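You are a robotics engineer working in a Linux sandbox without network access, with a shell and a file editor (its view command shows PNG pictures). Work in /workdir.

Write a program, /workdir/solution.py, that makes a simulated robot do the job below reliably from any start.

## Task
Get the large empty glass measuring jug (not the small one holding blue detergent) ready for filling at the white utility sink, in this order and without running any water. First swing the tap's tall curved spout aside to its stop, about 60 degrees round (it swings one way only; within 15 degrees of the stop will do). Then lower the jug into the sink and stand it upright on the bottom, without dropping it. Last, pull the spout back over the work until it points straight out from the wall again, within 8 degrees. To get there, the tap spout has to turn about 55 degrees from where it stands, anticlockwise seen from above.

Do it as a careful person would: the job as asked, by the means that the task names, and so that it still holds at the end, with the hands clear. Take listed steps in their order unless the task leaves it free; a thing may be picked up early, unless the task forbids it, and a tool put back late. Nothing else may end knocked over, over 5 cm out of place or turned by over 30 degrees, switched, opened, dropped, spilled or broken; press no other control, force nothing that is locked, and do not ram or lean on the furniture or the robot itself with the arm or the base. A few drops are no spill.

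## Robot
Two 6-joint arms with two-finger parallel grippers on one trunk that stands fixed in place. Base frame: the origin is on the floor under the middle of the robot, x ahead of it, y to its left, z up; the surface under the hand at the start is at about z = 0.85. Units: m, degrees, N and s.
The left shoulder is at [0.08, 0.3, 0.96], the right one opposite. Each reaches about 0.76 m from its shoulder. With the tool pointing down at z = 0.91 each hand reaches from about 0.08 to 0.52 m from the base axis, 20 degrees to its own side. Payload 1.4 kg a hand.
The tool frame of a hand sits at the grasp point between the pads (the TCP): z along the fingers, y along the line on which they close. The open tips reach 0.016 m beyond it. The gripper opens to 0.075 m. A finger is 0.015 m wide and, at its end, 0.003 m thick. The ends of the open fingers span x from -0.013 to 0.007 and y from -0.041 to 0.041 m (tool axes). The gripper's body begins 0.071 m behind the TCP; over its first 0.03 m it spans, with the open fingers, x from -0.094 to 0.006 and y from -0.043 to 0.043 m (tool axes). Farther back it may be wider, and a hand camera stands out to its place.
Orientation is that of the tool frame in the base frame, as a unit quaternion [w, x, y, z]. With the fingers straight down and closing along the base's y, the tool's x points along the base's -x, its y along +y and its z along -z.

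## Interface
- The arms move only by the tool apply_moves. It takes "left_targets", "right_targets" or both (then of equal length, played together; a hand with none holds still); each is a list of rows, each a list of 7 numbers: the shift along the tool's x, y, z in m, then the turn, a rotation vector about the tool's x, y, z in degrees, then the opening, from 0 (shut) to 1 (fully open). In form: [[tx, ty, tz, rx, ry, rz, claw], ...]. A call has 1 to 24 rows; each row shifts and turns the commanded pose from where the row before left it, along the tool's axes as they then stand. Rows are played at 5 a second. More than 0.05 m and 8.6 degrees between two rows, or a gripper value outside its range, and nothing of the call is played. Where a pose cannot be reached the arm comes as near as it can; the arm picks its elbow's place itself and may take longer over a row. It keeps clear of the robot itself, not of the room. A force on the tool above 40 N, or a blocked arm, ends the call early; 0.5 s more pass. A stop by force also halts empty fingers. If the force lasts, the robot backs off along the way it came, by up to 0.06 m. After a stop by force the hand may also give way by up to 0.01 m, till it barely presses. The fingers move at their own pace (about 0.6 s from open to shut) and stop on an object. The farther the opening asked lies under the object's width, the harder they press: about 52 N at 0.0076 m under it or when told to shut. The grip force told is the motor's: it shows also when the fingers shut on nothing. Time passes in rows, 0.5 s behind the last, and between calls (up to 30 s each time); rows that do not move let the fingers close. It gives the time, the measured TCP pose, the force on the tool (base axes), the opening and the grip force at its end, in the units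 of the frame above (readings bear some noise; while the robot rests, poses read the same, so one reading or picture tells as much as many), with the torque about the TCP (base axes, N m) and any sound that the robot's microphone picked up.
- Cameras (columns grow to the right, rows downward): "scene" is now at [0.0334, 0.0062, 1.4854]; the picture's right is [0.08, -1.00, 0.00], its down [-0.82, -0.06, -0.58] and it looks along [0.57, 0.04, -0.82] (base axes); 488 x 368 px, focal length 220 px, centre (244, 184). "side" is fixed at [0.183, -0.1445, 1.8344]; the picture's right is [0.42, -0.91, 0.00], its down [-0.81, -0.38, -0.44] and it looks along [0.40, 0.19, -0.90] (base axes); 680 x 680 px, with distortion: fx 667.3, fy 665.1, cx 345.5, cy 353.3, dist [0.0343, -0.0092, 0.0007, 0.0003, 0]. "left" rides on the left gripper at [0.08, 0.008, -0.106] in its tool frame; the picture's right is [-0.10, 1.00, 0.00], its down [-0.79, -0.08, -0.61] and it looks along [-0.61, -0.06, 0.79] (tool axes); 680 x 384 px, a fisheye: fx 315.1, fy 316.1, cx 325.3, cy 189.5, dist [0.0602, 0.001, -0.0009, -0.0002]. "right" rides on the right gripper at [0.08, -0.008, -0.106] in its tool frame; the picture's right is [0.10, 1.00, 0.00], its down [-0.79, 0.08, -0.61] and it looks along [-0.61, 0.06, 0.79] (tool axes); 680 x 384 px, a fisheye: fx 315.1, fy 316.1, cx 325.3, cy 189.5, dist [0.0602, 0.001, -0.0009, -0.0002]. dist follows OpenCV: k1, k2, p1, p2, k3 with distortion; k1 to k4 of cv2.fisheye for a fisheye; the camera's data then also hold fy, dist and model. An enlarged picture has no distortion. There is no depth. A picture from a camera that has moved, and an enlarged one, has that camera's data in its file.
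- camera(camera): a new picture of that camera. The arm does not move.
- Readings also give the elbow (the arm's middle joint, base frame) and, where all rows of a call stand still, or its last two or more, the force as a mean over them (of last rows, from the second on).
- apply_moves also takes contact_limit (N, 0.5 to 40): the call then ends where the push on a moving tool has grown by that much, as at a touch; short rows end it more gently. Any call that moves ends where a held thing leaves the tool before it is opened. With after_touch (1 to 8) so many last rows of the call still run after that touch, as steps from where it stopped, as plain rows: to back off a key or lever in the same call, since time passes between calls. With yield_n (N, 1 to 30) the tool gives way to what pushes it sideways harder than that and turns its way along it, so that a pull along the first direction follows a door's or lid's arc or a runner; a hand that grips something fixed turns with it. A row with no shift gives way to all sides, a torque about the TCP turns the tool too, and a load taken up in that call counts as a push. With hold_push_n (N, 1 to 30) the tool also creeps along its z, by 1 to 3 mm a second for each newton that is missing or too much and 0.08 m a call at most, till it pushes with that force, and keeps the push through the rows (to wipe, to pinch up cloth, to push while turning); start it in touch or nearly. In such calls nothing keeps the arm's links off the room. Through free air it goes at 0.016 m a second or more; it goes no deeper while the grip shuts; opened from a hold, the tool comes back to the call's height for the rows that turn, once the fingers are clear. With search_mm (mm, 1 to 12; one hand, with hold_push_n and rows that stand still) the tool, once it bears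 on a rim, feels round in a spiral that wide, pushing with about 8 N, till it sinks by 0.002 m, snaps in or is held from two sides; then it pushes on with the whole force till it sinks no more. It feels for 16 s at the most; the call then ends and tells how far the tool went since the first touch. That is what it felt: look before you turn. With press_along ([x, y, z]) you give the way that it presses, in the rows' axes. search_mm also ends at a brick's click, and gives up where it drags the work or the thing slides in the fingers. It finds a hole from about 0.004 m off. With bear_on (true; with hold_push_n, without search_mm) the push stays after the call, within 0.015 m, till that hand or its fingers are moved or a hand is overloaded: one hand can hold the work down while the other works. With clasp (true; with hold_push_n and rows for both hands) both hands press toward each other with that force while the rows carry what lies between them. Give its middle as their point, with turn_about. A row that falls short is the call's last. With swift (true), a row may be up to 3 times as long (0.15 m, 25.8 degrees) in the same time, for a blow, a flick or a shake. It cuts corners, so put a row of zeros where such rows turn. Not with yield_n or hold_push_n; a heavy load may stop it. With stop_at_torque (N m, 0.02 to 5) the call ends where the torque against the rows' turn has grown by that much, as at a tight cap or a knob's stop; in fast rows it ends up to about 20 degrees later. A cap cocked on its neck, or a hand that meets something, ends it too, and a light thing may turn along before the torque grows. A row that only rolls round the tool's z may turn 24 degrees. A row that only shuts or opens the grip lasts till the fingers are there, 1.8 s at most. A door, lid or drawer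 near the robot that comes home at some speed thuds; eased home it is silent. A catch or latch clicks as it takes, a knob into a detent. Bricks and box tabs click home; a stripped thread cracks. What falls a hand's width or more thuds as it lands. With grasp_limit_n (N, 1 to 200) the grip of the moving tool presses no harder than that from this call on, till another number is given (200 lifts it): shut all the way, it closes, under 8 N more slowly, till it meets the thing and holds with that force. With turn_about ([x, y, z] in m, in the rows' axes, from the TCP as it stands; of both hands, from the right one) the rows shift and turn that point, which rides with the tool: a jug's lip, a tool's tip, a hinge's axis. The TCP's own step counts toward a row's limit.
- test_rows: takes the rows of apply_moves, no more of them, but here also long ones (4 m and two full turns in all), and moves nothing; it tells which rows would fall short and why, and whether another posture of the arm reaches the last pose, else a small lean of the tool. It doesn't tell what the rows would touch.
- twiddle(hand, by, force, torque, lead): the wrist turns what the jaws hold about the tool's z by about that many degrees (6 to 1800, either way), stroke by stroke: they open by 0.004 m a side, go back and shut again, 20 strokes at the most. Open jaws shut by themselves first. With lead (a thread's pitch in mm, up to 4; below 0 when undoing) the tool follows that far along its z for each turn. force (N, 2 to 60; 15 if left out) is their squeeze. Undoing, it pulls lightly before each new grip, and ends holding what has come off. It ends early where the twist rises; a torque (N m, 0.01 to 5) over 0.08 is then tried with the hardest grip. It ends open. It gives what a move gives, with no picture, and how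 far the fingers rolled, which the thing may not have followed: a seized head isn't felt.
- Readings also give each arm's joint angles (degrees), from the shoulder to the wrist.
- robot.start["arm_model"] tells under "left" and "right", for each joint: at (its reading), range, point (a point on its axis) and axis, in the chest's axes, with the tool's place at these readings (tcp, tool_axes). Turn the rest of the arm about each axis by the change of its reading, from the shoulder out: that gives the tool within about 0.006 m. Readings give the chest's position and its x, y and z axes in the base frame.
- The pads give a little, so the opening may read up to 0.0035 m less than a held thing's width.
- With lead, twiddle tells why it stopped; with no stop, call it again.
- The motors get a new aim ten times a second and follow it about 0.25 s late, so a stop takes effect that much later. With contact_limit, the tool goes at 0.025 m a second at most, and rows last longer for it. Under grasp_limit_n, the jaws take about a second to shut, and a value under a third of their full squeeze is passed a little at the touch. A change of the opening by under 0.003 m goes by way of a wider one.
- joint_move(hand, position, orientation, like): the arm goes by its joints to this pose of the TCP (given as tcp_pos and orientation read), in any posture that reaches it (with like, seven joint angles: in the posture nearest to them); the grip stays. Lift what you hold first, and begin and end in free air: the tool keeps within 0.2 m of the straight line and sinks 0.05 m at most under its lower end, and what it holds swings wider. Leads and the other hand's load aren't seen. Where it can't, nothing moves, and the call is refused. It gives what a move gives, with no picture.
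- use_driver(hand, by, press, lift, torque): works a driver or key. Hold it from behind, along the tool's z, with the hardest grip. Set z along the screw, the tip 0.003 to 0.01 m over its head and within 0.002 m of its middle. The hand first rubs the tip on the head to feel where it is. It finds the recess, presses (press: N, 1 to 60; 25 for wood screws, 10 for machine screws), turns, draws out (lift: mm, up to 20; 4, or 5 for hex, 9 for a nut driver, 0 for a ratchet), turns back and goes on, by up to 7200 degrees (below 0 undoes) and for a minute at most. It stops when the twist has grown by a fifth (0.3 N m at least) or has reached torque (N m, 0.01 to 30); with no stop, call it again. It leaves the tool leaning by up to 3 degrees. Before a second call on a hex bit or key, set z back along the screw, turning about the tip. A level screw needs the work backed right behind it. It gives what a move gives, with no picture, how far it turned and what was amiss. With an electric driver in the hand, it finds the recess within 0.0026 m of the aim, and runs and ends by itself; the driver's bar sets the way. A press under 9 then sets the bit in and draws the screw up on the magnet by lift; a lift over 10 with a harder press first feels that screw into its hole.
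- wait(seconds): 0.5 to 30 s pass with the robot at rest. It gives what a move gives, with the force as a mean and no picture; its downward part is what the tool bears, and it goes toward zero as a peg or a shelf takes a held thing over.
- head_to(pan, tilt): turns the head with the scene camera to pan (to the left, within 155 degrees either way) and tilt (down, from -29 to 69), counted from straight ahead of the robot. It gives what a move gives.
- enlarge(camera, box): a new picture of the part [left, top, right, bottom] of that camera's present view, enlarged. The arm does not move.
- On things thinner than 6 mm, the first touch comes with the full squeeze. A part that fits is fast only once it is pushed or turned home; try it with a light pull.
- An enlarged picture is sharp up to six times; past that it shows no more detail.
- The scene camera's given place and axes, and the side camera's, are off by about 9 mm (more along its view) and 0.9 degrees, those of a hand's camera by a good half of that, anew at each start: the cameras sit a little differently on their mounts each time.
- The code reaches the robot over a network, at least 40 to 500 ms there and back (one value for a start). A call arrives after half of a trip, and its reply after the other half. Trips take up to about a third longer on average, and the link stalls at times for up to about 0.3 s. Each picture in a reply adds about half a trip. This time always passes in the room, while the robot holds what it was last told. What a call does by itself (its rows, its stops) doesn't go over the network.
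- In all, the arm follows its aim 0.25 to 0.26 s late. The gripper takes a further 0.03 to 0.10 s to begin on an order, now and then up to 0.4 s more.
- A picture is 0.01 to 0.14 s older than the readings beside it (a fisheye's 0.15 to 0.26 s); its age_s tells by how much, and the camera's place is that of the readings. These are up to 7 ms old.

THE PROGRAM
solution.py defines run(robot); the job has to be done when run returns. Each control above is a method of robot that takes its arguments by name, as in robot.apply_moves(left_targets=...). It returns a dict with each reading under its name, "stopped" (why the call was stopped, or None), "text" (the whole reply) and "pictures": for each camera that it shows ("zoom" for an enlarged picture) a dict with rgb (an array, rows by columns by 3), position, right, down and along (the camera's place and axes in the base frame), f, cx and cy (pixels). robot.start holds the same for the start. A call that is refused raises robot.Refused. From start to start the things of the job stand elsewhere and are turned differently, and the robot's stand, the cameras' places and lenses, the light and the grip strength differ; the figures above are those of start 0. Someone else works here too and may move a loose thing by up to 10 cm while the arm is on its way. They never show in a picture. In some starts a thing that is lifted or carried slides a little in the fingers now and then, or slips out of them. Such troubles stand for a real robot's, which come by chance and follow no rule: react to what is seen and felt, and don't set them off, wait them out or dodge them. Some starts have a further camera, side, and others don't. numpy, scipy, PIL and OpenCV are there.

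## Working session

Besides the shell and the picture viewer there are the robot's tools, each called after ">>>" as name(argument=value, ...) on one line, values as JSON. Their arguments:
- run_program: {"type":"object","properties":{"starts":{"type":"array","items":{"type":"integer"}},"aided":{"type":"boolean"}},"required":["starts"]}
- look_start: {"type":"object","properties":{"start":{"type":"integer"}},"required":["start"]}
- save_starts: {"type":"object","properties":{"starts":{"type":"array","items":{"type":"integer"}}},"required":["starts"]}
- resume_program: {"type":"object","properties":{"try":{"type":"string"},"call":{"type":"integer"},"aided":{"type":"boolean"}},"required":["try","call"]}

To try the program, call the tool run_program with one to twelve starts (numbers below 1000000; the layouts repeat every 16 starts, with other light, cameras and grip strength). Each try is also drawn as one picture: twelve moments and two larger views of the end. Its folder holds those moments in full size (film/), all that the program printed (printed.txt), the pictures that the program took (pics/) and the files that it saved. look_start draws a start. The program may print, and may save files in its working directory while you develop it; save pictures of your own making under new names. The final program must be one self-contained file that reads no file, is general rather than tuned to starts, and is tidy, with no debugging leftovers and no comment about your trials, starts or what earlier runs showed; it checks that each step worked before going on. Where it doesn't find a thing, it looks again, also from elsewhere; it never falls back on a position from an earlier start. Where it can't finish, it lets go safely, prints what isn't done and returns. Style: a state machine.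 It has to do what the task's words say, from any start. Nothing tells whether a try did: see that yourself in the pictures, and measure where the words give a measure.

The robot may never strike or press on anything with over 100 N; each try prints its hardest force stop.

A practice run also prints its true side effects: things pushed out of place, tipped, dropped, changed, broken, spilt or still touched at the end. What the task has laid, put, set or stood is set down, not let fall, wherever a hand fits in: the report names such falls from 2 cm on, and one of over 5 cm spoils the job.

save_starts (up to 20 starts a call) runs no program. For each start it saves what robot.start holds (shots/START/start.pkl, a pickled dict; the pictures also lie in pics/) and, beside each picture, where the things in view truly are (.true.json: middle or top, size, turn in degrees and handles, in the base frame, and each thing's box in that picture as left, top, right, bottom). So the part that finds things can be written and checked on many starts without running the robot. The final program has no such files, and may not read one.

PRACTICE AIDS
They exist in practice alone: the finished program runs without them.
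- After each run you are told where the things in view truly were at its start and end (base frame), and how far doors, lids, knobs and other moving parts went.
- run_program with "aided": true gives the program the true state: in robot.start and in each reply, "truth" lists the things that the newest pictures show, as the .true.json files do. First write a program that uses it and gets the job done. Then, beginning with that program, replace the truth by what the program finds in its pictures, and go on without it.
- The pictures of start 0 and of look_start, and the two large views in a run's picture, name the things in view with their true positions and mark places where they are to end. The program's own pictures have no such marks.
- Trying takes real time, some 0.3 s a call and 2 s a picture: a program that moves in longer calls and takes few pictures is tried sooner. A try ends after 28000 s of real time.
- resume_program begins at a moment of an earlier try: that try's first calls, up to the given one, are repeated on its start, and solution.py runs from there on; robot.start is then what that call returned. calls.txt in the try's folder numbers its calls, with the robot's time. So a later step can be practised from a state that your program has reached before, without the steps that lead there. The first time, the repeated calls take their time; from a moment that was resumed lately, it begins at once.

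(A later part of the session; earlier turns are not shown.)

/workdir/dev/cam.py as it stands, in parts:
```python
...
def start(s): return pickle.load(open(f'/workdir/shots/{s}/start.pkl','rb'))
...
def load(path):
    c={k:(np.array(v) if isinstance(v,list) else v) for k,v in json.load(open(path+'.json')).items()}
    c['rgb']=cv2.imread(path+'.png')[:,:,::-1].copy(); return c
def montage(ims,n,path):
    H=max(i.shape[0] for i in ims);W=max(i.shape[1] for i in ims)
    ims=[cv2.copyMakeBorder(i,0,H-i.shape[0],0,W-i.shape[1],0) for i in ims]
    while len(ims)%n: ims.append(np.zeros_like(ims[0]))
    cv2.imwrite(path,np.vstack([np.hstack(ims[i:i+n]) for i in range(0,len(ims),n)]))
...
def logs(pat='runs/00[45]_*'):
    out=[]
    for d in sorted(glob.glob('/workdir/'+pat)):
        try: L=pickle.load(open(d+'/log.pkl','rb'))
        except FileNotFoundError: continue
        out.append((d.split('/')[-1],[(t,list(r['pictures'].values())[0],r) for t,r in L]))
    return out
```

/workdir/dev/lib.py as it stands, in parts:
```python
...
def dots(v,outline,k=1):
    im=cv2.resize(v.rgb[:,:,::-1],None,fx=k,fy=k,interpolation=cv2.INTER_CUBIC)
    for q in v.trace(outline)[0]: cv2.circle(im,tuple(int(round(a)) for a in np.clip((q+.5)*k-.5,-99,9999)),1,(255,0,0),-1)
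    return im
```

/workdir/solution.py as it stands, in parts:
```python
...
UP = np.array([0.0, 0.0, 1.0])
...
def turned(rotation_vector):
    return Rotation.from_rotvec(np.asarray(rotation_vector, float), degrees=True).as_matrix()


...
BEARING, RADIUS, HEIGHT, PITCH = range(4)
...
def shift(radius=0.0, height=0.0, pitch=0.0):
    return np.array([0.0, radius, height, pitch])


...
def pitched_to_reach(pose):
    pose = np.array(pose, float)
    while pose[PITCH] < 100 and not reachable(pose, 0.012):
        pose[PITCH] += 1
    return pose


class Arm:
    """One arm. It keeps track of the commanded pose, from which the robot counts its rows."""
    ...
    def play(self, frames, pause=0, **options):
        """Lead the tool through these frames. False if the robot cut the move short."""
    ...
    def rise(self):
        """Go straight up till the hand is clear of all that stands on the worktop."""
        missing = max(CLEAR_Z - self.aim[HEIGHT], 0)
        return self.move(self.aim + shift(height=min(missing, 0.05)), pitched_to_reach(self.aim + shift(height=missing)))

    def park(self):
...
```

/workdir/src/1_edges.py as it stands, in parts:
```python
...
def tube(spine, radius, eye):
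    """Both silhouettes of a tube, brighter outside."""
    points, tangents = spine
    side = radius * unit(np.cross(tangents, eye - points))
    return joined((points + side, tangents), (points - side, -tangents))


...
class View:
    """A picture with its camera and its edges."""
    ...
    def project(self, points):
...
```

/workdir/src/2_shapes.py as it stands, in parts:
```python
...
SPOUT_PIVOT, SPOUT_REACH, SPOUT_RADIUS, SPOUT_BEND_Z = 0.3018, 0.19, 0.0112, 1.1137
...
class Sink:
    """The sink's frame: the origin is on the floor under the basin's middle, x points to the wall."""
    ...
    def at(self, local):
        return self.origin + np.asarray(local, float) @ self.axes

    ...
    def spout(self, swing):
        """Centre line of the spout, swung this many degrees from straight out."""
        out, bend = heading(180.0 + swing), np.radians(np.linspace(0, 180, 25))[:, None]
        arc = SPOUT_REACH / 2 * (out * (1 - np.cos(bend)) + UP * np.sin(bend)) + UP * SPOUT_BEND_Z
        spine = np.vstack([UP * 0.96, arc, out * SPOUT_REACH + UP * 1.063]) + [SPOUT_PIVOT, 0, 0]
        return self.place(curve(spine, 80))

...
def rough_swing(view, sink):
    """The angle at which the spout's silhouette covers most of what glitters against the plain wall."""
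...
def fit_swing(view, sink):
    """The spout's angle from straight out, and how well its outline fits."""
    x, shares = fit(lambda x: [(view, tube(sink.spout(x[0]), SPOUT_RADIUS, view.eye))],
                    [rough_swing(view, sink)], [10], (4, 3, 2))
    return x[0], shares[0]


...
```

>>> run_program(starts=[17,20,21,24,25,29], aided=true)

```text
start 17: the program ran to its end; ended at 152 s after 94 calls; force stops 0; side effects: none; picture: runs/008_start17/film.png
truly, at the start (base frame, m): tap spout middle [0.795, 0.22, 1.13], turned to 0.0 degrees (shut 0.0, open 60.0); measuring jug middle [0.576, -0.315, 0.915], turned -23.0 degrees; utility sink middle [0.633, 0.22, 0.43], turned -90.0 degrees; tumble dryer water tank middle [0.398, -0.262, 0.768], slid to 0.0 (shut 0.0, open 0.2); tumble dryer program dial middle [0.316, -0.445, 0.776], turned to -0.0 degrees (shut 0.0, open 315.0); tumble dryer power button middle [0.324, -0.6, 0.76], slid to -0.0 (shut 0.0, open 0.002)
truly, at the end (base frame, m): tap spout middle [0.795, 0.22, 1.13], turned to -0.2 degrees (shut 0.0, open 60.0); measuring jug middle [0.659, 0.226, 0.615], turned 55.0 degrees; utility sink middle [0.633, 0.22, 0.43], turned -90.0 degrees; tumble dryer program dial middle [0.316, -0.445, 0.776], turned to -0.0 degrees (shut 0.0, open 315.0); tumble dryer power button middle [0.324, -0.6, 0.76], slid to -0.0 (shut 0.0, open 0.002); tumble dryer start button middle [0.324, -0.705, 0.76], slid to -0.0 (shut 0.0, open 0.002)
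truly, parts that move: tap spout turns from 0 (shut) to 60 (open) degrees: 0 at the start, -1.5 to 53.2 on the way, -0.2 at the end; tumble dryer water tank slides from 0 (shut) to 200 (open) mm: 0 at the start, 0 to 0 on the way, 0 at the end; tumble dryer program dial turns from 0 (shut) to 315 (open) degrees: -0 at the start, -0 to -0 on the way, -0 at the end; tumble dryer power button slides from 0 (shut) to 2 (open) mm: -0 at the start, -0 to -0 on the way, -0 at the end; tumble dryer start button slides from 0 (shut) to 2 (open) mm: -0 at the start, -0 to -0 on the way, -0 at the end; hot tap turns from 0 (shut) to 85 (open) degrees: 0 at the start, 0 to 0 on the way, 0 at the end; cold tap turns from 0 (shut) to 85 (open) degrees: -0 at the start, -0 to -0 on the way, -0 at the end; boost button slides from 0 (shut) to 3 (open) mm: -0 at the start, -0 to -0 on the way, -0 at the end
The spout stands 53 degrees aside.
The jug stands upright in the sink.
The spout is back, 0 degrees from straight out. The job is done.

start 20: the program ran to its end; ended at 148 s after 96 calls; force stops 0; side effects: none; picture: runs/008_start20/film.png
truly, at the start (base frame, m): tap spout middle [0.795, 0.17, 1.13], turned to 0.0 degrees (shut 0.0, open 60.0); measuring jug middle [0.669, -0.387, 0.915], turned 6.0 degrees; utility sink middle [0.633, 0.17, 0.43], turned -90.0 degrees; tumble dryer water tank middle [0.398, -0.312, 0.768], slid to 0.0 (shut 0.0, open 0.2); tumble dryer program dial middle [0.316, -0.495, 0.776], turned to -0.0 degrees (shut 0.0, open 315.0); tumble dryer power button middle [0.324, -0.65, 0.76], slid to -0.0 (shut 0.0, open 0.002)
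truly, at the end (base frame, m): tap spout middle [0.795, 0.168, 1.13], turned to 1.8 degrees (shut 0.0, open 60.0); measuring jug middle [0.686, 0.173, 0.615], turned 26.0 degrees; utility sink middle [0.633, 0.17, 0.43], turned -90.0 degrees; tumble dryer program dial middle [0.316, -0.495, 0.776], turned to -0.0 degrees (shut 0.0, open 315.0); tumble dryer power button middle [0.324, -0.65, 0.76], slid to -0.0 (shut 0.0, open 0.002); tumble dryer start button middle [0.324, -0.755, 0.76], slid to -0.0 (shut 0.0, open 0.002)
truly, parts that move: tap spout turns from 0 (shut) to 60 (open) degrees: 0 at the start, 0 to 55.6 on the way, 1.8 at the end; tumble dryer water tank slides from 0 (shut) to 200 (open) mm: 0 at the start, 0 to 0 on the way, 0 at the end; tumble dryer program dial turns from 0 (shut) to 315 (open) degrees: -0 at the start, -0 to -0 on the way, -0 at the end; tumble dryer power button slides from 0 (shut) to 2 (open) mm: -0 at the start, -0 to -0 on the way, -0 at the end; boost button slides from 0 (shut) to 3 (open) mm: -0 at the start, -0 to -0 on the way, -0 at the end; tumble dryer start button slides from 0 (shut) to 2 (open) mm: -0 at the start, -0 to -0 on the way, -0 at the end; hot tap turns from 0 (shut) to 85 (open) degrees: 0 at the start, 0 to 0 on the way, 0 at the end; cold tap turns from 0 (shut) to 85 (open) degrees: -0 at the start, -0 to -0 on the way, -0 at the end
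The spout stands 55 degrees aside.
The jug stands upright in the sink.
The spout is back, 2 degrees from straight out. The job is done.

start 21: the program ran to its end; ended at 216 s after 106 calls; force stops 0; side effects: none; picture: runs/008_start21/film.png
truly, at the start (base frame, m): tap spout middle [0.795, 0.22, 1.13], turned to 0.0 degrees (shut 0.0, open 60.0); measuring jug middle [0.429, -0.212, 0.915], turned 125.0 degrees; utility sink middle [0.633, 0.22, 0.43], turned -90.0 degrees; tumble dryer water tank middle [0.398, -0.262, 0.768], slid to 0.0 (shut 0.0, open 0.2); tumble dryer program dial middle [0.316, -0.445, 0.776], turned to -0.0 degrees (shut 0.0, open 315.0); tumble dryer power button middle [0.324, -0.6, 0.76], slid to -0.0 (shut 0.0, open 0.002)
truly, at the end (base frame, m): tap spout middle [0.798, 0.199, 1.13], turned to 15.8 degrees (shut 0.0, open 60.0); measuring jug middle [0.426, -0.221, 0.915], turned 106.0 degrees; utility sink middle [0.633, 0.22, 0.43], turned -90.0 degrees; tumble dryer program dial middle [0.316, -0.445, 0.776], turned to -0.0 degrees (shut 0.0, open 315.0); tumble dryer power button middle [0.324, -0.6, 0.76], slid to -0.0 (shut 0.0, open 0.002); tumble dryer start button middle [0.324, -0.705, 0.76], slid to -0.0 (shut 0.0, open 0.002)
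truly, parts that move: tap spout turns from 0 (shut) to 60 (open) degrees: 0 at the start, 0 to 15.8 on the way, 15.8 at the end; tumble dryer water tank slides from 0 (shut) to 200 (open) mm: 0 at the start, 0 to 0 on the way, 0 at the end; tumble dryer program dial turns from 0 (shut) to 315 (open) degrees: -0 at the start, -0 to -0 on the way, -0 at the end; tumble dryer power button slides from 0 (shut) to 2 (open) mm: -0 at the start, -0 to -0 on the way, -0 at the end; tumble dryer start button slides from 0 (shut) to 2 (open) mm: -0 at the start, -0 to -0 on the way, -0 at the end; hot tap turns from 0 (shut) to 85 (open) degrees: 0 at the start, 0 to 0 on the way, 0 at the end; cold tap turns from 0 (shut) to 85 (open) degrees: -0 at the start, -0 to -0 on the way, -0 at the end; boost button slides from 0 (shut) to 3 (open) mm: -0 at the start, -0 to -0 on the way, -0 at the end
Stopped: spout_aside keeps failing. Not done: swing the spout aside, stand the jug in the sink, pull the spout back.

start 24: the program ran to its end; ended at 176 s after 104 calls; force stops 0; side effects: none; picture: runs/008_start24/film.png
truly, at the start (base frame, m): tap spout middle [0.795, 0.17, 1.13], turned to 0.0 degrees (shut 0.0, open 60.0); measuring jug middle [0.511, -0.365, 0.915], turned 135.0 degrees; utility sink middle [0.633, 0.17, 0.43], turned -90.0 degrees; tumble dryer water tank middle [0.398, -0.312, 0.768], slid to 0.0 (shut 0.0, open 0.2); tumble dryer program dial middle [0.316, -0.495, 0.776], turned to -0.0 degrees (shut 0.0, open 315.0); tumble dryer power button middle [0.324, -0.65, 0.76], slid to -0.0 (shut 0.0, open 0.002)
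truly, at the end (base frame, m): tap spout middle [0.795, 0.17, 1.13], turned to 0.1 degrees (shut 0.0, open 60.0); measuring jug middle [0.635, 0.167, 0.615], turned -169.0 degrees; utility sink middle [0.633, 0.17, 0.43], turned -90.0 degrees; tumble dryer program dial middle [0.316, -0.495, 0.776], turned to -0.0 degrees (shut 0.0, open 315.0); tumble dryer power button middle [0.324, -0.65, 0.76], slid to -0.0 (shut 0.0, open 0.002); tumble dryer start button middle [0.324, -0.755, 0.76], slid to -0.0 (shut 0.0, open 0.002)
truly, parts that move: tap spout turns from 0 (shut) to 60 (open) degrees: 0 at the start, 0 to 54.4 on the way, 0.1 at the end; tumble dryer water tank slides from 0 (shut) to 200 (open) mm: 0 at the start, 0 to 0 on the way, 0 at the end; tumble dryer program dial turns from 0 (shut) to 315 (open) degrees: -0 at the start, -0 to -0 on the way, -0 at the end; tumble dryer power button slides from 0 (shut) to 2 (open) mm: -0 at the start, -0 to -0 on the way, -0 at the end; boost button slides from 0 (shut) to 3 (open) mm: -0 at the start, -0 to -0 on the way, -0 at the end; tumble dryer start button slides from 0 (shut) to 2 (open) mm: -0 at the start, -0 to -0 on the way, -0 at the end; hot tap turns from 0 (shut) to 85 (open) degrees: 0 at the start, 0 to 0 on the way, 0 at the end; cold tap turns from 0 (shut) to 85 (open) degrees: -0 at the start, -0 to -0 on the way, -0 at the end
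The spout stands 54 degrees aside.
The jug stands upright in the sink.
The spout is back, 0 degrees from straight out. The job is done.

start 25: the program ran to its end; ended at 348 s after 164 calls; force stops 0; side effects: none; picture: runs/008_start25/film.png
truly, at the start (base frame, m): tap spout middle [0.795, 0.17, 1.13], turned to 0.0 degrees (shut 0.0, open 60.0); measuring jug middle [0.557, -0.361, 0.915], turned -113.0 degrees; utility sink middle [0.633, 0.17, 0.43], turned -90.0 degrees; tumble dryer water tank middle [0.398, -0.312, 0.768], slid to 0.0 (shut 0.0, open 0.2); tumble dryer program dial middle [0.316, -0.495, 0.776], turned to -0.0 degrees (shut 0.0, open 315.0); tumble dryer power button middle [0.324, -0.65, 0.76], slid to -0.0 (shut 0.0, open 0.002)
truly, at the end (base frame, m): tap spout middle [0.795, 0.164, 1.13], turned to 4.2 degrees (shut 0.0, open 60.0); measuring jug middle [0.68, 0.154, 0.615], turned -38.0 degrees; utility sink middle [0.633, 0.17, 0.43], turned -90.0 degrees; tumble dryer program dial middle [0.316, -0.495, 0.776], turned to -0.0 degrees (shut 0.0, open 315.0); tumble dryer power button middle [0.324, -0.65, 0.76], slid to -0.0 (shut 0.0, open 0.002); tumble dryer start button middle [0.324, -0.755, 0.76], slid to -0.0 (shut 0.0, open 0.002)
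truly, parts that move: tap spout turns from 0 (shut) to 60 (open) degrees: 0 at the start, 0 to 54.9 on the way, 4.2 at the end; tumble dryer water tank slides from 0 (shut) to 200 (open) mm: 0 at the start, 0 to 0 on the way, 0 at the end; tumble dryer program dial turns from 0 (shut) to 315 (open) degrees: -0 at the start, -0 to -0 on the way, -0 at the end; tumble dryer power button slides from 0 (shut) to 2 (open) mm: -0 at the start, -0 to -0 on the way, -0 at the end; boost button slides from 0 (shut) to 3 (open) mm: -0 at the start, -0 to -0 on the way, -0 at the end; tumble dryer start button slides from 0 (shut) to 2 (open) mm: -0 at the start, -0 to -0 on the way, -0 at the end; hot tap turns from 0 (shut) to 85 (open) degrees: 0 at the start, 0 to 0 on the way, 0 at the end; cold tap turns from 0 (shut) to 85 (open) degrees: -0 at the start, -0 to -0 on the way, -0 at the end
The spout stands 54 degrees aside.
The jug stands upright in the sink.
The spout is back, 4 degrees from straight out. The job is done.

start 29: the program ran to its end; ended at 162 s after 100 calls; force stops 0; side effects: none; picture: runs/008_start29/film.png
truly, at the start (base frame, m): tap spout middle [0.795, 0.12, 1.13], turned to 0.0 degrees (shut 0.0, open 60.0); measuring jug middle [0.506, -0.323, 0.915], turned -136.0 degrees; utility sink middle [0.633, 0.12, 0.43], turned -90.0 degrees; tumble dryer water tank middle [0.398, -0.362, 0.768], slid to 0.0 (shut 0.0, open 0.2); tumble dryer program dial middle [0.316, -0.545, 0.776], turned to -0.0 degrees (shut 0.0, open 315.0); tumble dryer power button middle [0.324, -0.7, 0.76], slid to -0.0 (shut 0.0, open 0.002)
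truly, at the end (base frame, m): tap spout middle [0.795, 0.123, 1.13], turned to -1.9 degrees (shut 0.0, open 60.0); measuring jug middle [0.666, 0.107, 0.615], turned -82.0 degrees; utility sink middle [0.633, 0.12, 0.43], turned -90.0 degrees; tumble dryer program dial middle [0.316, -0.545, 0.776], turned to -0.0 degrees (shut 0.0, open 315.0); tumble dryer power button middle [0.324, -0.7, 0.76], slid to -0.0 (shut 0.0, open 0.002)
truly, parts that move: tap spout turns from 0 (shut) to 60 (open) degrees: 0 at the start, -1.9 to 53.5 on the way, -1.9 at the end; tumble dryer water tank slides from 0 (shut) to 200 (open) mm: 0 at the start, 0 to 0 on the way, 0 at the end; tumble dryer program dial turns from 0 (shut) to 315 (open) degrees: -0 at the start, -0 to -0 on the way, -0 at the end; tumble dryer power button slides from 0 (shut) to 2 (open) mm: -0 at the start, -0 to -0 on the way, -0 at the end; boost button slides from 0 (shut) to 3 (open) mm: -0 at the start, -0 to -0 on the way, -0 at the end; cold tap turns from 0 (shut) to 85 (open) degrees: -0 at the start, -0 to -0 on the way, -0 at the end; hot tap turns from 0 (shut) to 85 (open) degrees: 0 at the start, 0 to 0 on the way, 0 at the end
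The spout stands 53 degrees aside.
The jug stands upright in the sink.
The spout is back, 2 degrees from straight out. The job is done.
```

```bash
cd /workdir && for d in runs/008_start21 runs/008_start25; do echo "== $d"; grep -v -E " (jug wide|lower) " $d/notes.txt | cut -c1-170; done
```

```text
== runs/008_start21
1 !! None ['right hand out of reach, approached as far as the arm can: row 2 (row 2: joint 4 at its end (1 is at the shoulder); short by 0.007 m and 0.0 degrees)']
17 t23 sink [ 0.569  0.219 -0.212] [-0.007  0.005 -0.014 -0.25  -0.192 -0.269] 0.571 | err [  -1.722   -1.178 -212.474]
20 t25 spout 0.032 0.549 | 0.0
23 t35 spout grip 0.020 [-0.109 -0.002  0.004  0.44 ]
24 !! stopped in row 2 (left hand): the held thing left the tool; the commanded pose is now the measured one []
29 t45 spout 8.744 0.447 | 13.0
32 t55 spout grip 0.000 [-0.037 -0.002  0.003  0.368]
37 t63 spout 8.006 0.401 | 15.1
40 t74 spout grip 0.000 [ 0.274 -0.001  0.002  0.429]
45 t81 spout 8.271 0.450 | 15.8
48 t92 spout grip 0.000 [ 0.207 -0.002  0.002  0.197]
53 t100 spout 8.293 0.434 | 15.8
56 t110 spout grip 0.000 [ 0.288 -0.002  0.002  0.195]
61 t118 spout 8.268 0.432 | 15.8
64 t128 spout grip 0.000 [ 0.307 -0.002  0.002  0.202]
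69 t136 spout 8.258 0.437 | 15.8
72 t146 spout grip 0.000 [ 0.25  -0.002  0.002  0.28 ]
77 t154 spout 8.277 0.445 | 15.8
80 t165 spout grip 0.000 [ 0.253 -0.002  0.002  0.202]
85 t172 spout 8.278 0.435 | 15.8
88 t183 spout grip 0.000 [ 0.221 -0.003  0.002  0.193]
93 t191 spout 8.285 0.432 | 15.8
96 t201 spout grip 0.000 [ 0.25  -0.002 -0.001 -0.056]
== runs/008_start25
17 t26 sink [ 0.571  0.17  -0.206] [ 0.003 -0.002 -0.009  0.505  0.852 -0.68 ] 0.627 | err [  -0.475   -0.407 -205.669]
20 t29 spout -0.317 0.625 | 0.0
23 t42 spout grip 0.022 [ 0.085 -0.001  0.001  0.136]
24 t43 lead 4.753 [-0.579  0.004 -0.002 -0.228] 1.090 0.022 [-7.5, 3.2, 0.7]
25 t45 lead 10.886 [-0.709  0.004 -0.003 -0.088] 1.090 0.021 [-4.8, 2.5, 0.1]
26 !! stopped in row 2 (left hand): the held thing left the tool; the commanded pose is now the measured one []
31 t55 spout 22.029 0.666 | 22.3
34 t68 spout grip 0.000 [-0.11  -0.002  0.003  0.508]
39 t77 spout 26.129 0.701 | 26.4
42 t89 spout grip 0.000 [-0.011 -0.002  0.002  0.268]
47 t98 spout 30.034 0.744 | 30.4
50 t110 spout grip 0.021 [ 0.393 -0.002  0.003  0.432]
51 !! stopped in row 3 (left hand): the held thing left the tool; the commanded pose is now the measured one []
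56 t121 spout 39.587 0.763 | 40.0
59 t134 spout grip 0.000 [ 0.212 -0.003  0.006  0.394]
64 t143 spout 42.523 0.790 | 42.9
67 !! stopped in row 3 (left hand): the held thing left the tool; the commanded pose is now the measured one []
67 t155 spout grip 0.000 [ 0.275 -0.002  0.005  0.394]
72 t164 spout 45.404 0.773 | 45.8
75 t176 spout grip 0.021 [ 0.419 -0.002  0.006  0.556]
76 !! stopped in row 3 (left hand): the held thing left the tool; the commanded pose is now the measured one []
81 t187 spout 54.337 0.782 | 54.9
83 t187 jug close [ 0.566 -0.342  0.849] 0.909 246.000 | err [ 0.408 -0.898 -0.532] yaw -113.0 tilt 0
83 t187 plan right 35 1 79
85 t194 hand [0.002 0.007 0.003] 0.789
87 t197 last look [ 0.566 -0.342  0.849] 0.597 0.853 | err [ 0.408 -0.898 -0.532] yaw -113.0 tilt 0
88 t200 down [-0.2   -0.003  0.002 -0.448]
90 t203 shut [0.07  0.002 0.001 0.166] 0.004
91 t205 lift -0.007 0.004
92 t208 carried [ 0.091 -0.001  0.024 -1.127] 0.004
101 t222 jug close [ 0.388 -0.255  0.851] 0.857 264.000 | err [-0.43   0.512  0.936] yaw -94.0 tilt 0
101 t222 plan left 53 1 53
103 t230 hand [ 0.007  0.005 -0.001] 0.766
105 t233 last look [ 0.388 -0.255  0.851] 0.812 0.875 | err [-0.43   0.512  0.936] yaw -94.0 tilt 0
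106 t236 down [-0.313 -0.006  0.    -1.128]
108 t239 shut [ 0.04   0.003  0.005 -0.007] 0.006
109 t242 lift -0.003 0.006
110 t247 carried [-0.005 -0.007  0.363  0.037] 0.006
129 t277 jug close [0.664 0.167 0.551] 0.727 321.000 | err [ 1.064 -0.665  1.201] yaw -38.0 tilt 0
130 t277 spout 54.361 0.774 | 54.9
133 t292 spout grip 0.023 [ 0.453  0.002 -0.012 -1.359]
134 t293 lead 46.808 [-0.873 -0.    -0.015 -2.907] 1.112 0.023 [1.9, 2.3, -0.3]
135 t295 lead 40.588 [-0.934 -0.003  0.003 -0.176] 1.075 0.023 [9.0, -0.9, 0.3]
136 t297 lead 34.990 [-0.74  -0.004  0.015  1.395] 1.076 0.023 [10.2, -3.5, -0.4]
137 t298 lead 30.141 [-0.292 -0.005  0.024  2.796] 1.076 0.023 [9.8, -3.0, -0.2]
138 t299 lead 25.258 [ 0.152 -0.005  0.029  3.857] 1.076 0.023 [8.4, -2.5, -1.2]
139 t301 lead 21.424 [ 0.914 -0.006  0.032  4.541] 1.077 0.023 [9.3, -3.7, -3.0]
140 t302 lead 18.187 [ 1.898 -0.006  0.035  5.108] 1.077 0.022 [5.5, -3.9, -1.8]
141 t304 lead 15.165 [ 2.998 -0.005  0.037  5.627] 1.077 0.022 [2.7, -5.3, -2.2]
142 t305 lead 12.397 [ 4.207 -0.004  0.038  6.098] 1.076 0.022 [-1.8, -5.1, -2.0]
143 t306 lead 9.332 [ 5.396 -0.002  0.039  6.545] 1.077 0.022 [-1.2, -6.0, -1.4]
144 t308 lead 6.327 [ 6.642 -0.     0.04   6.781] 1.076 0.022 [-6.7, -7.8, -1.2]
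145 t310 lead 2.099 [7.558 0.003 0.041 7.352] 1.076 0.022 [-12.1, -5.5, -1.5]
146 t311 lead 1.573 [7.854 0.003 0.042 7.269] 1.076 0.022 [-13.2, -5.9, -1.5]
147 t312 lead 1.543 [7.847 0.003 0.042 7.254] 1.076 0.022 [-13.0, -5.9, -1.9]
152 t322 spout 7.209 0.495 | 9.3
155 t333 spout grip 0.024 [-0.111 -0.     0.001 -0.084]
156 t335 lead 4.930 [ 1.466 -0.004 -0.003 -0.58 ] 1.091 0.023 [6.7, -4.8, -0.4]
157 t336 lead 1.916 [ 2.319 -0.002 -0.003 -0.948] 1.090 0.023 [0.3, -2.9, 0.0]
158 t338 lead 0.965 [ 2.892 -0.001 -0.003 -1.02 ] 1.090 0.023 [-2.6, -3.4, 0.0]
159 t339 lead 0.429 [ 3.308 -0.001 -0.003 -1.175] 1.090 0.023 [-2.1, -4.3, 1.3]
164 t347 spout 4.003 0.620 | 4.2
```

View /workdir/runs/008_start21/film.png

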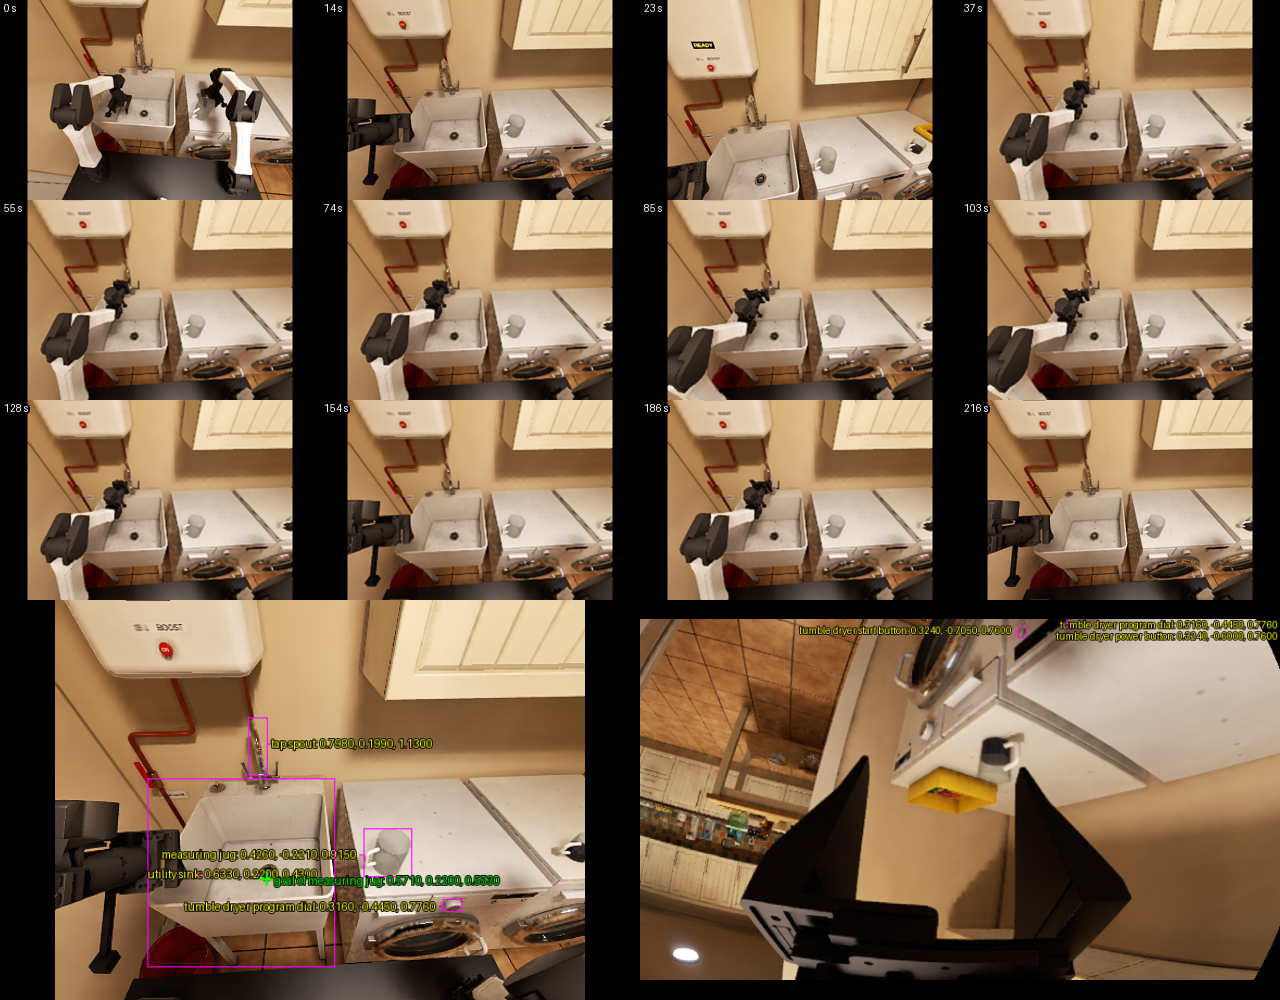

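```bash
cd /workdir && cat dev/lib.py && cat > /tmp/v1.py <<'EOF'
exec(open('dev/lib.py').read())
for name, log in cam.logs('runs/008_start2[15]'):
    print(name)
    last=None
    for tag, pic, r in log:
        j = r['T'].get('measuring jug')
        s = (tuple(j['centre']), j['yaw']) if j else None
        if s != last: print(r['n'], r['last']['time_s'], tag, s)
        last = s
EOF
python3 /tmp/v1.py; cat runs/008_start21/calls.txt | head -12 | cut -c1-300; ls runs/008_start21 runs/008_start21/film runs/008_start21/pics | head -60
```

```text
import sys,glob,time,pickle; sys.path.insert(0,'/workdir/dev')
exec(''.join(open(f).read() for f in sorted(glob.glob('/workdir/src/[1-4]*.py'))))
import cam
np.set_printoptions(precision=3,suppress=True,linewidth=170)
def axis(j): return np.array(j['centre'])-0.022*heading(float(j['yaw']))-UP*0.065
def dots(v,outline,k=1):
    im=cv2.resize(v.rgb[:,:,::-1],None,fx=k,fy=k,interpolation=cv2.INTER_CUBIC)
    for q in v.trace(outline)[0]: cv2.circle(im,tuple(int(round(a)) for a in np.clip((q+.5)*k-.5,-99,9999)),1,(255,0,0),-1)
    return im
008_start21
8 14.2 turn/find_sink/run/run/<module> ((0.426, -0.221, 0.915), 106.0)
008_start25
8 15.3 turn/find_sink/run/run/<module> ((0.557, -0.361, 0.915), -113.0)
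100 222.4 close_up/worktop_view/find_jug/run/run ((0.387, -0.277, 0.915), -94.0)
119 266.9 close_up/worktop_view/find_jug/run/run ((0.68, 0.154, 0.615), -38.0)
1 1.1 s apply_moves
2 3.2 s apply_moves
3 7.7 s apply_moves
4 9.2 s apply_moves
5 11.2 s apply_moves
6 12.9 s apply_moves
7 14.2 s head_to
8 14.4 s camera
9 17.7 s enlarge
10 18.0 s enlarge
11 18.3 s enlarge
12 20.2 s head_to
runs/008_start21:
calls.txt
film
film.png
log.pkl
notes.txt
pics
printed.txt
solution.py

runs/008_start21/film:
00_0s.png
01_14s.png
02_23s.png
03_37s.png
04_55s.png
05_74s.png
06_85s.png
07_103s.png
08_128s.png
09_154s.png
10_186s.png
11_216s.png

runs/008_start21/pics:
000_left.json
000_left.png
000_right.json
000_right.png
000_scene.json
000_scene.png
000_side.json
000_side.png
010_scene.json
010_scene.png
011_zoom.json
011_zoom.png
012_zoom.json
012_zoom.png
013_zoom.json
013_zoom.png
016_scene.json
016_scene.png
017_zoom.json
017_zoom.png
019_scene.json
019_scene.png
020_zoom.json
020_zoom.png
022_scene.json
022_scene.png
023_zoom.json
023_zoom.png
035_zoom.json
035_zoom.png
046_zoom.json
046_zoom.png
057_zoom.json
057_zoom.png
068_zoom.json
```

```bash
cd /workdir && python3 - <<'EOF'
import cv2, numpy as np
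p='runs/008_start21/pics/'
a=cv2.imread(p+'000_side.png'); b=cv2.imread(p+'000_scene.png'); c=cv2.imread(p+'000_right.png')
b=cv2.resize(b[60:260,220:460],None,fx=1.5,fy=1.5,interpolation=cv2.INTER_CUBIC)
out=np.zeros((684,1360,3),np.uint8); out[:680,:680]=a; out[:384,680:]=c; out[384:384+b.shape[0],680:680+b.shape[1]]=b
cv2.imwrite('/tmp/m.png',out)
EOF
head -c 1500 runs/008_start21/printed.txt; cat runs/008_start21/pics/000_right.json
```

```text
Stopped: spout_aside keeps failing. Not done: swing the spout aside, stand the jug in the sink, pull the spout back.
{"position": [0.4184, -0.3082, 0.9847], "right": [-0.1022, 0.9947, -0.0074], "down": [0.7724, 0.0841, 0.6296], "along": [0.6269, 0.0586, -0.7769], "f": 315.1, "cx": 325.3, "cy": 189.5, "fy": 316.1, "dist": [0.0602, 0.001, -0.0009, -0.0002], "model": "fisheye", "age_s": 0.243}
```

View /tmp/m.png

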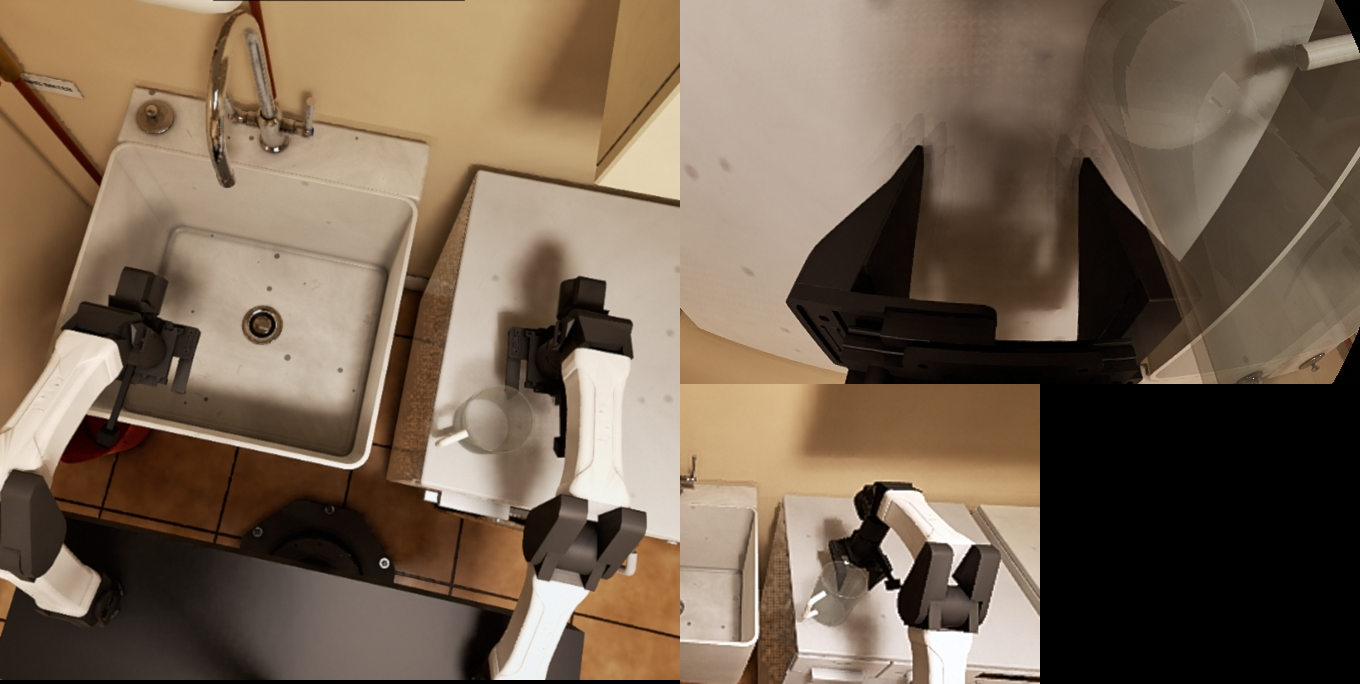

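>>> save_starts(starts=[21])

```text
shots/21: start.pkl, pics/000_scene.true.json, pics/000_right.true.json, pics/000_left.true.json, pics/000_side.true.json
```

```bash
cd /workdir && cat > /tmp/diag.py <<'EOF'

def run(robot):
    np.set_printoptions(precision=3, suppress=True)
    def show(tag):
        r = robot.camera(camera="side")
        j = [t for t in r['truth'] if t['name'] == 'measuring jug']
        print(tag, j and (j[0]['centre'], j[0]['yaw'], j[0]['tilt']), arm.measured, arm.reply['right_contact_force'], arm.reply['right_joint angles'])
    arm = Arm(robot, 'right')
    show('start')
    robot.wait(seconds=2); show('waited')
    position, axes = arm.command
    high = pitched_to_reach(arm.aim + shift(height=0.14)); print(high)
    leaning = turned([0, arm.aim[PITCH] - high[PITCH], 0]) @ axes
    print(arm.play([(position + 0.06 * UP, axes), (position + 0.14 * UP, leaning)])); show('up')
    arm.rise(); show('rise')
    arm.park(); show('park')
EOF
cat src/[1-3]*.py /tmp/diag.py > solution.py; python3 - <<'EOF'
import pickle
s=pickle.load(open('/workdir/shots/21/start.pkl','rb'))
print({k:v for k,v in s.items() if k.startswith('right')})
EOF
```

```text
{'right_tcp_pos': [0.5008, -0.3017, 0.8801], 'right_orientation': [0.011, -0.003, 1.0, -0.002], 'right_contact_force': [0.3, -0.7, -1.1], 'right_ft_torque': [0.03, 0.02, 0.01], 'right_width': 0.0751, 'right_grasp_force': 0.0, 'right_joint angles': [0.0, 51.7, 0.0, 52.6, 74.4, 90.3, -0.3], 'right_elbow': [0.286, -0.2977, 1.127]}
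```

>>> run_program(starts=[21], aided=true)

```text
start 21: the program ran to its end; ended at 12 s after 9 calls; force stops 0; side effects: none; picture: runs/010_start21/film.png
truly, at the start (base frame, m): tap spout middle [0.795, 0.22, 1.13], turned to 0.0 degrees (shut 0.0, open 60.0); measuring jug middle [0.429, -0.212, 0.915], turned 125.0 degrees; utility sink middle [0.633, 0.22, 0.43], turned -90.0 degrees; tumble dryer water tank middle [0.398, -0.262, 0.768], slid to 0.0 (shut 0.0, open 0.2); tumble dryer program dial middle [0.316, -0.445, 0.776], turned to -0.0 degrees (shut 0.0, open 315.0); tumble dryer power button middle [0.324, -0.6, 0.76], slid to -0.0 (shut 0.0, open 0.002)
truly, at the end (base frame, m): tap spout middle [0.795, 0.22, 1.13], turned to 0.0 degrees (shut 0.0, open 60.0); measuring jug middle [0.422, -0.215, 0.915], turned 119.0 degrees; utility sink middle [0.633, 0.22, 0.43], turned -90.0 degrees; tumble dryer program dial middle [0.316, -0.445, 0.776], turned to -0.0 degrees (shut 0.0, open 315.0); tumble dryer power button middle [0.324, -0.6, 0.76], slid to -0.0 (shut 0.0, open 0.002); tumble dryer start button middle [0.324, -0.705, 0.76], slid to -0.0 (shut 0.0, open 0.002)
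truly, parts that move: tap spout turns from 0 (shut) to 60 (open) degrees: 0 at the start, 0 to 0 on the way, 0 at the end; tumble dryer water tank slides from 0 (shut) to 200 (open) mm: 0 at the start, 0 to 0 on the way, 0 at the end; tumble dryer program dial turns from 0 (shut) to 315 (open) degrees: -0 at the start, -0 to -0 on the way, -0 at the end; tumble dryer power button slides from 0 (shut) to 2 (open) mm: -0 at the start, -0 to -0 on the way, -0 at the end; tumble dryer start button slides from 0 (shut) to 2 (open) mm: -0 at the start, -0 to -0 on the way, -0 at the end
start ([0.429, -0.212, 0.915], 125.0, 0) [-0.221  0.441  0.88   1.281] [0.3, -0.7, -1.1] [0.0, 51.7, 0.0, 52.6, 74.4, 90.3, -0.3]
waited ([0.429, -0.212, 0.915], 125.0, 0) [-0.221  0.441  0.88   1.281] [0.3, -0.7, -1.1] [0.0, 51.7, 0.0, 52.6, 74.4, 90.3, -0.3]
[-0.221  0.441  1.02  15.281]
False
up ([0.429, -0.212, 0.915], 125.0, 0) [-0.179  0.448  0.934  3.685] [-12.1, -0.2, -5.2] [0.0, 52.8, 0.0, 37.7, 85.8, 90.3, -0.3]
rise ([0.422, -0.215, 0.915], 119.0, 0) [-0.271  0.443  1.067 23.184] [-10.0, -0.2, -6.7] [-0.2, 35.4, 0.0, 37.2, 84.1, 90.2, -0.1]
park ([0.422, -0.215, 0.915], 119.0, 0) [-70.389   0.28    1.113  38.953] [2.0, -3.0, 4.1] [-69.1, -17.7, 0.0, 94.1, 64.7, 91.9, -0.7]
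```

```bash
cd /workdir && cat > /tmp/v2.py <<'EOF'
exec(open('dev/lib.py').read())
ims=[]
for name, log in cam.logs('runs/008_start2[15]'):
    seen=set()
    for tag, pic, r in log:
        if 'look_at_spout' in tag and tag.startswith('close_up'):
            t=float(r['T']['tap spout']['now'])
            if t in seen or t>23: continue
            seen.add(t)
            v=View(pic,r['mount']); s=Sink(*r['sink']); a,sh=fit_swing(v,s)
            print(name,t,rough_swing(v,s),a,sh,v.size)
            c=v.project(s.at([0.21,-0.02,1.10])).astype(int)
            im=dots(v,tube(s.spout(t),SPOUT_RADIUS,v.eye)); raw=v.rgb[:,:,::-1]
            sl=np.s_[max(c[1]-130,0):c[1]+170,c[0]-55:c[0]+55]
            ims.append(cv2.resize(np.hstack([raw[sl],im[sl]]),(330,450),interpolation=cv2.INTER_CUBIC))
cam.montage(ims,4,'/tmp/m.png')
EOF
python3 /tmp/v2.py
```

```text
008_start21 0.0 0.0 0.03235278595087912 0.5488299067692103 [488 368]
008_start21 13.0 9.0 8.744014016042266 0.4472841517650977 [488 368]
008_start21 15.1 8.5 8.005647552476608 0.4005790941211811 [488 368]
008_start21 15.8 8.5 8.27090506624563 0.45038477431722496 [488 368]
008_start25 0.0 0.0 -0.3169906382387369 0.6245803625739933 [488 368]
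008_start25 22.3 22.0 22.029089619635645 0.6659165828583151 [488 368]
008_start25 9.3 6.5 7.208679960100486 0.49503799942004606 [488 368]
008_start25 4.2 4.0 4.003171396088491 0.6204531485919755 [488 368]
```

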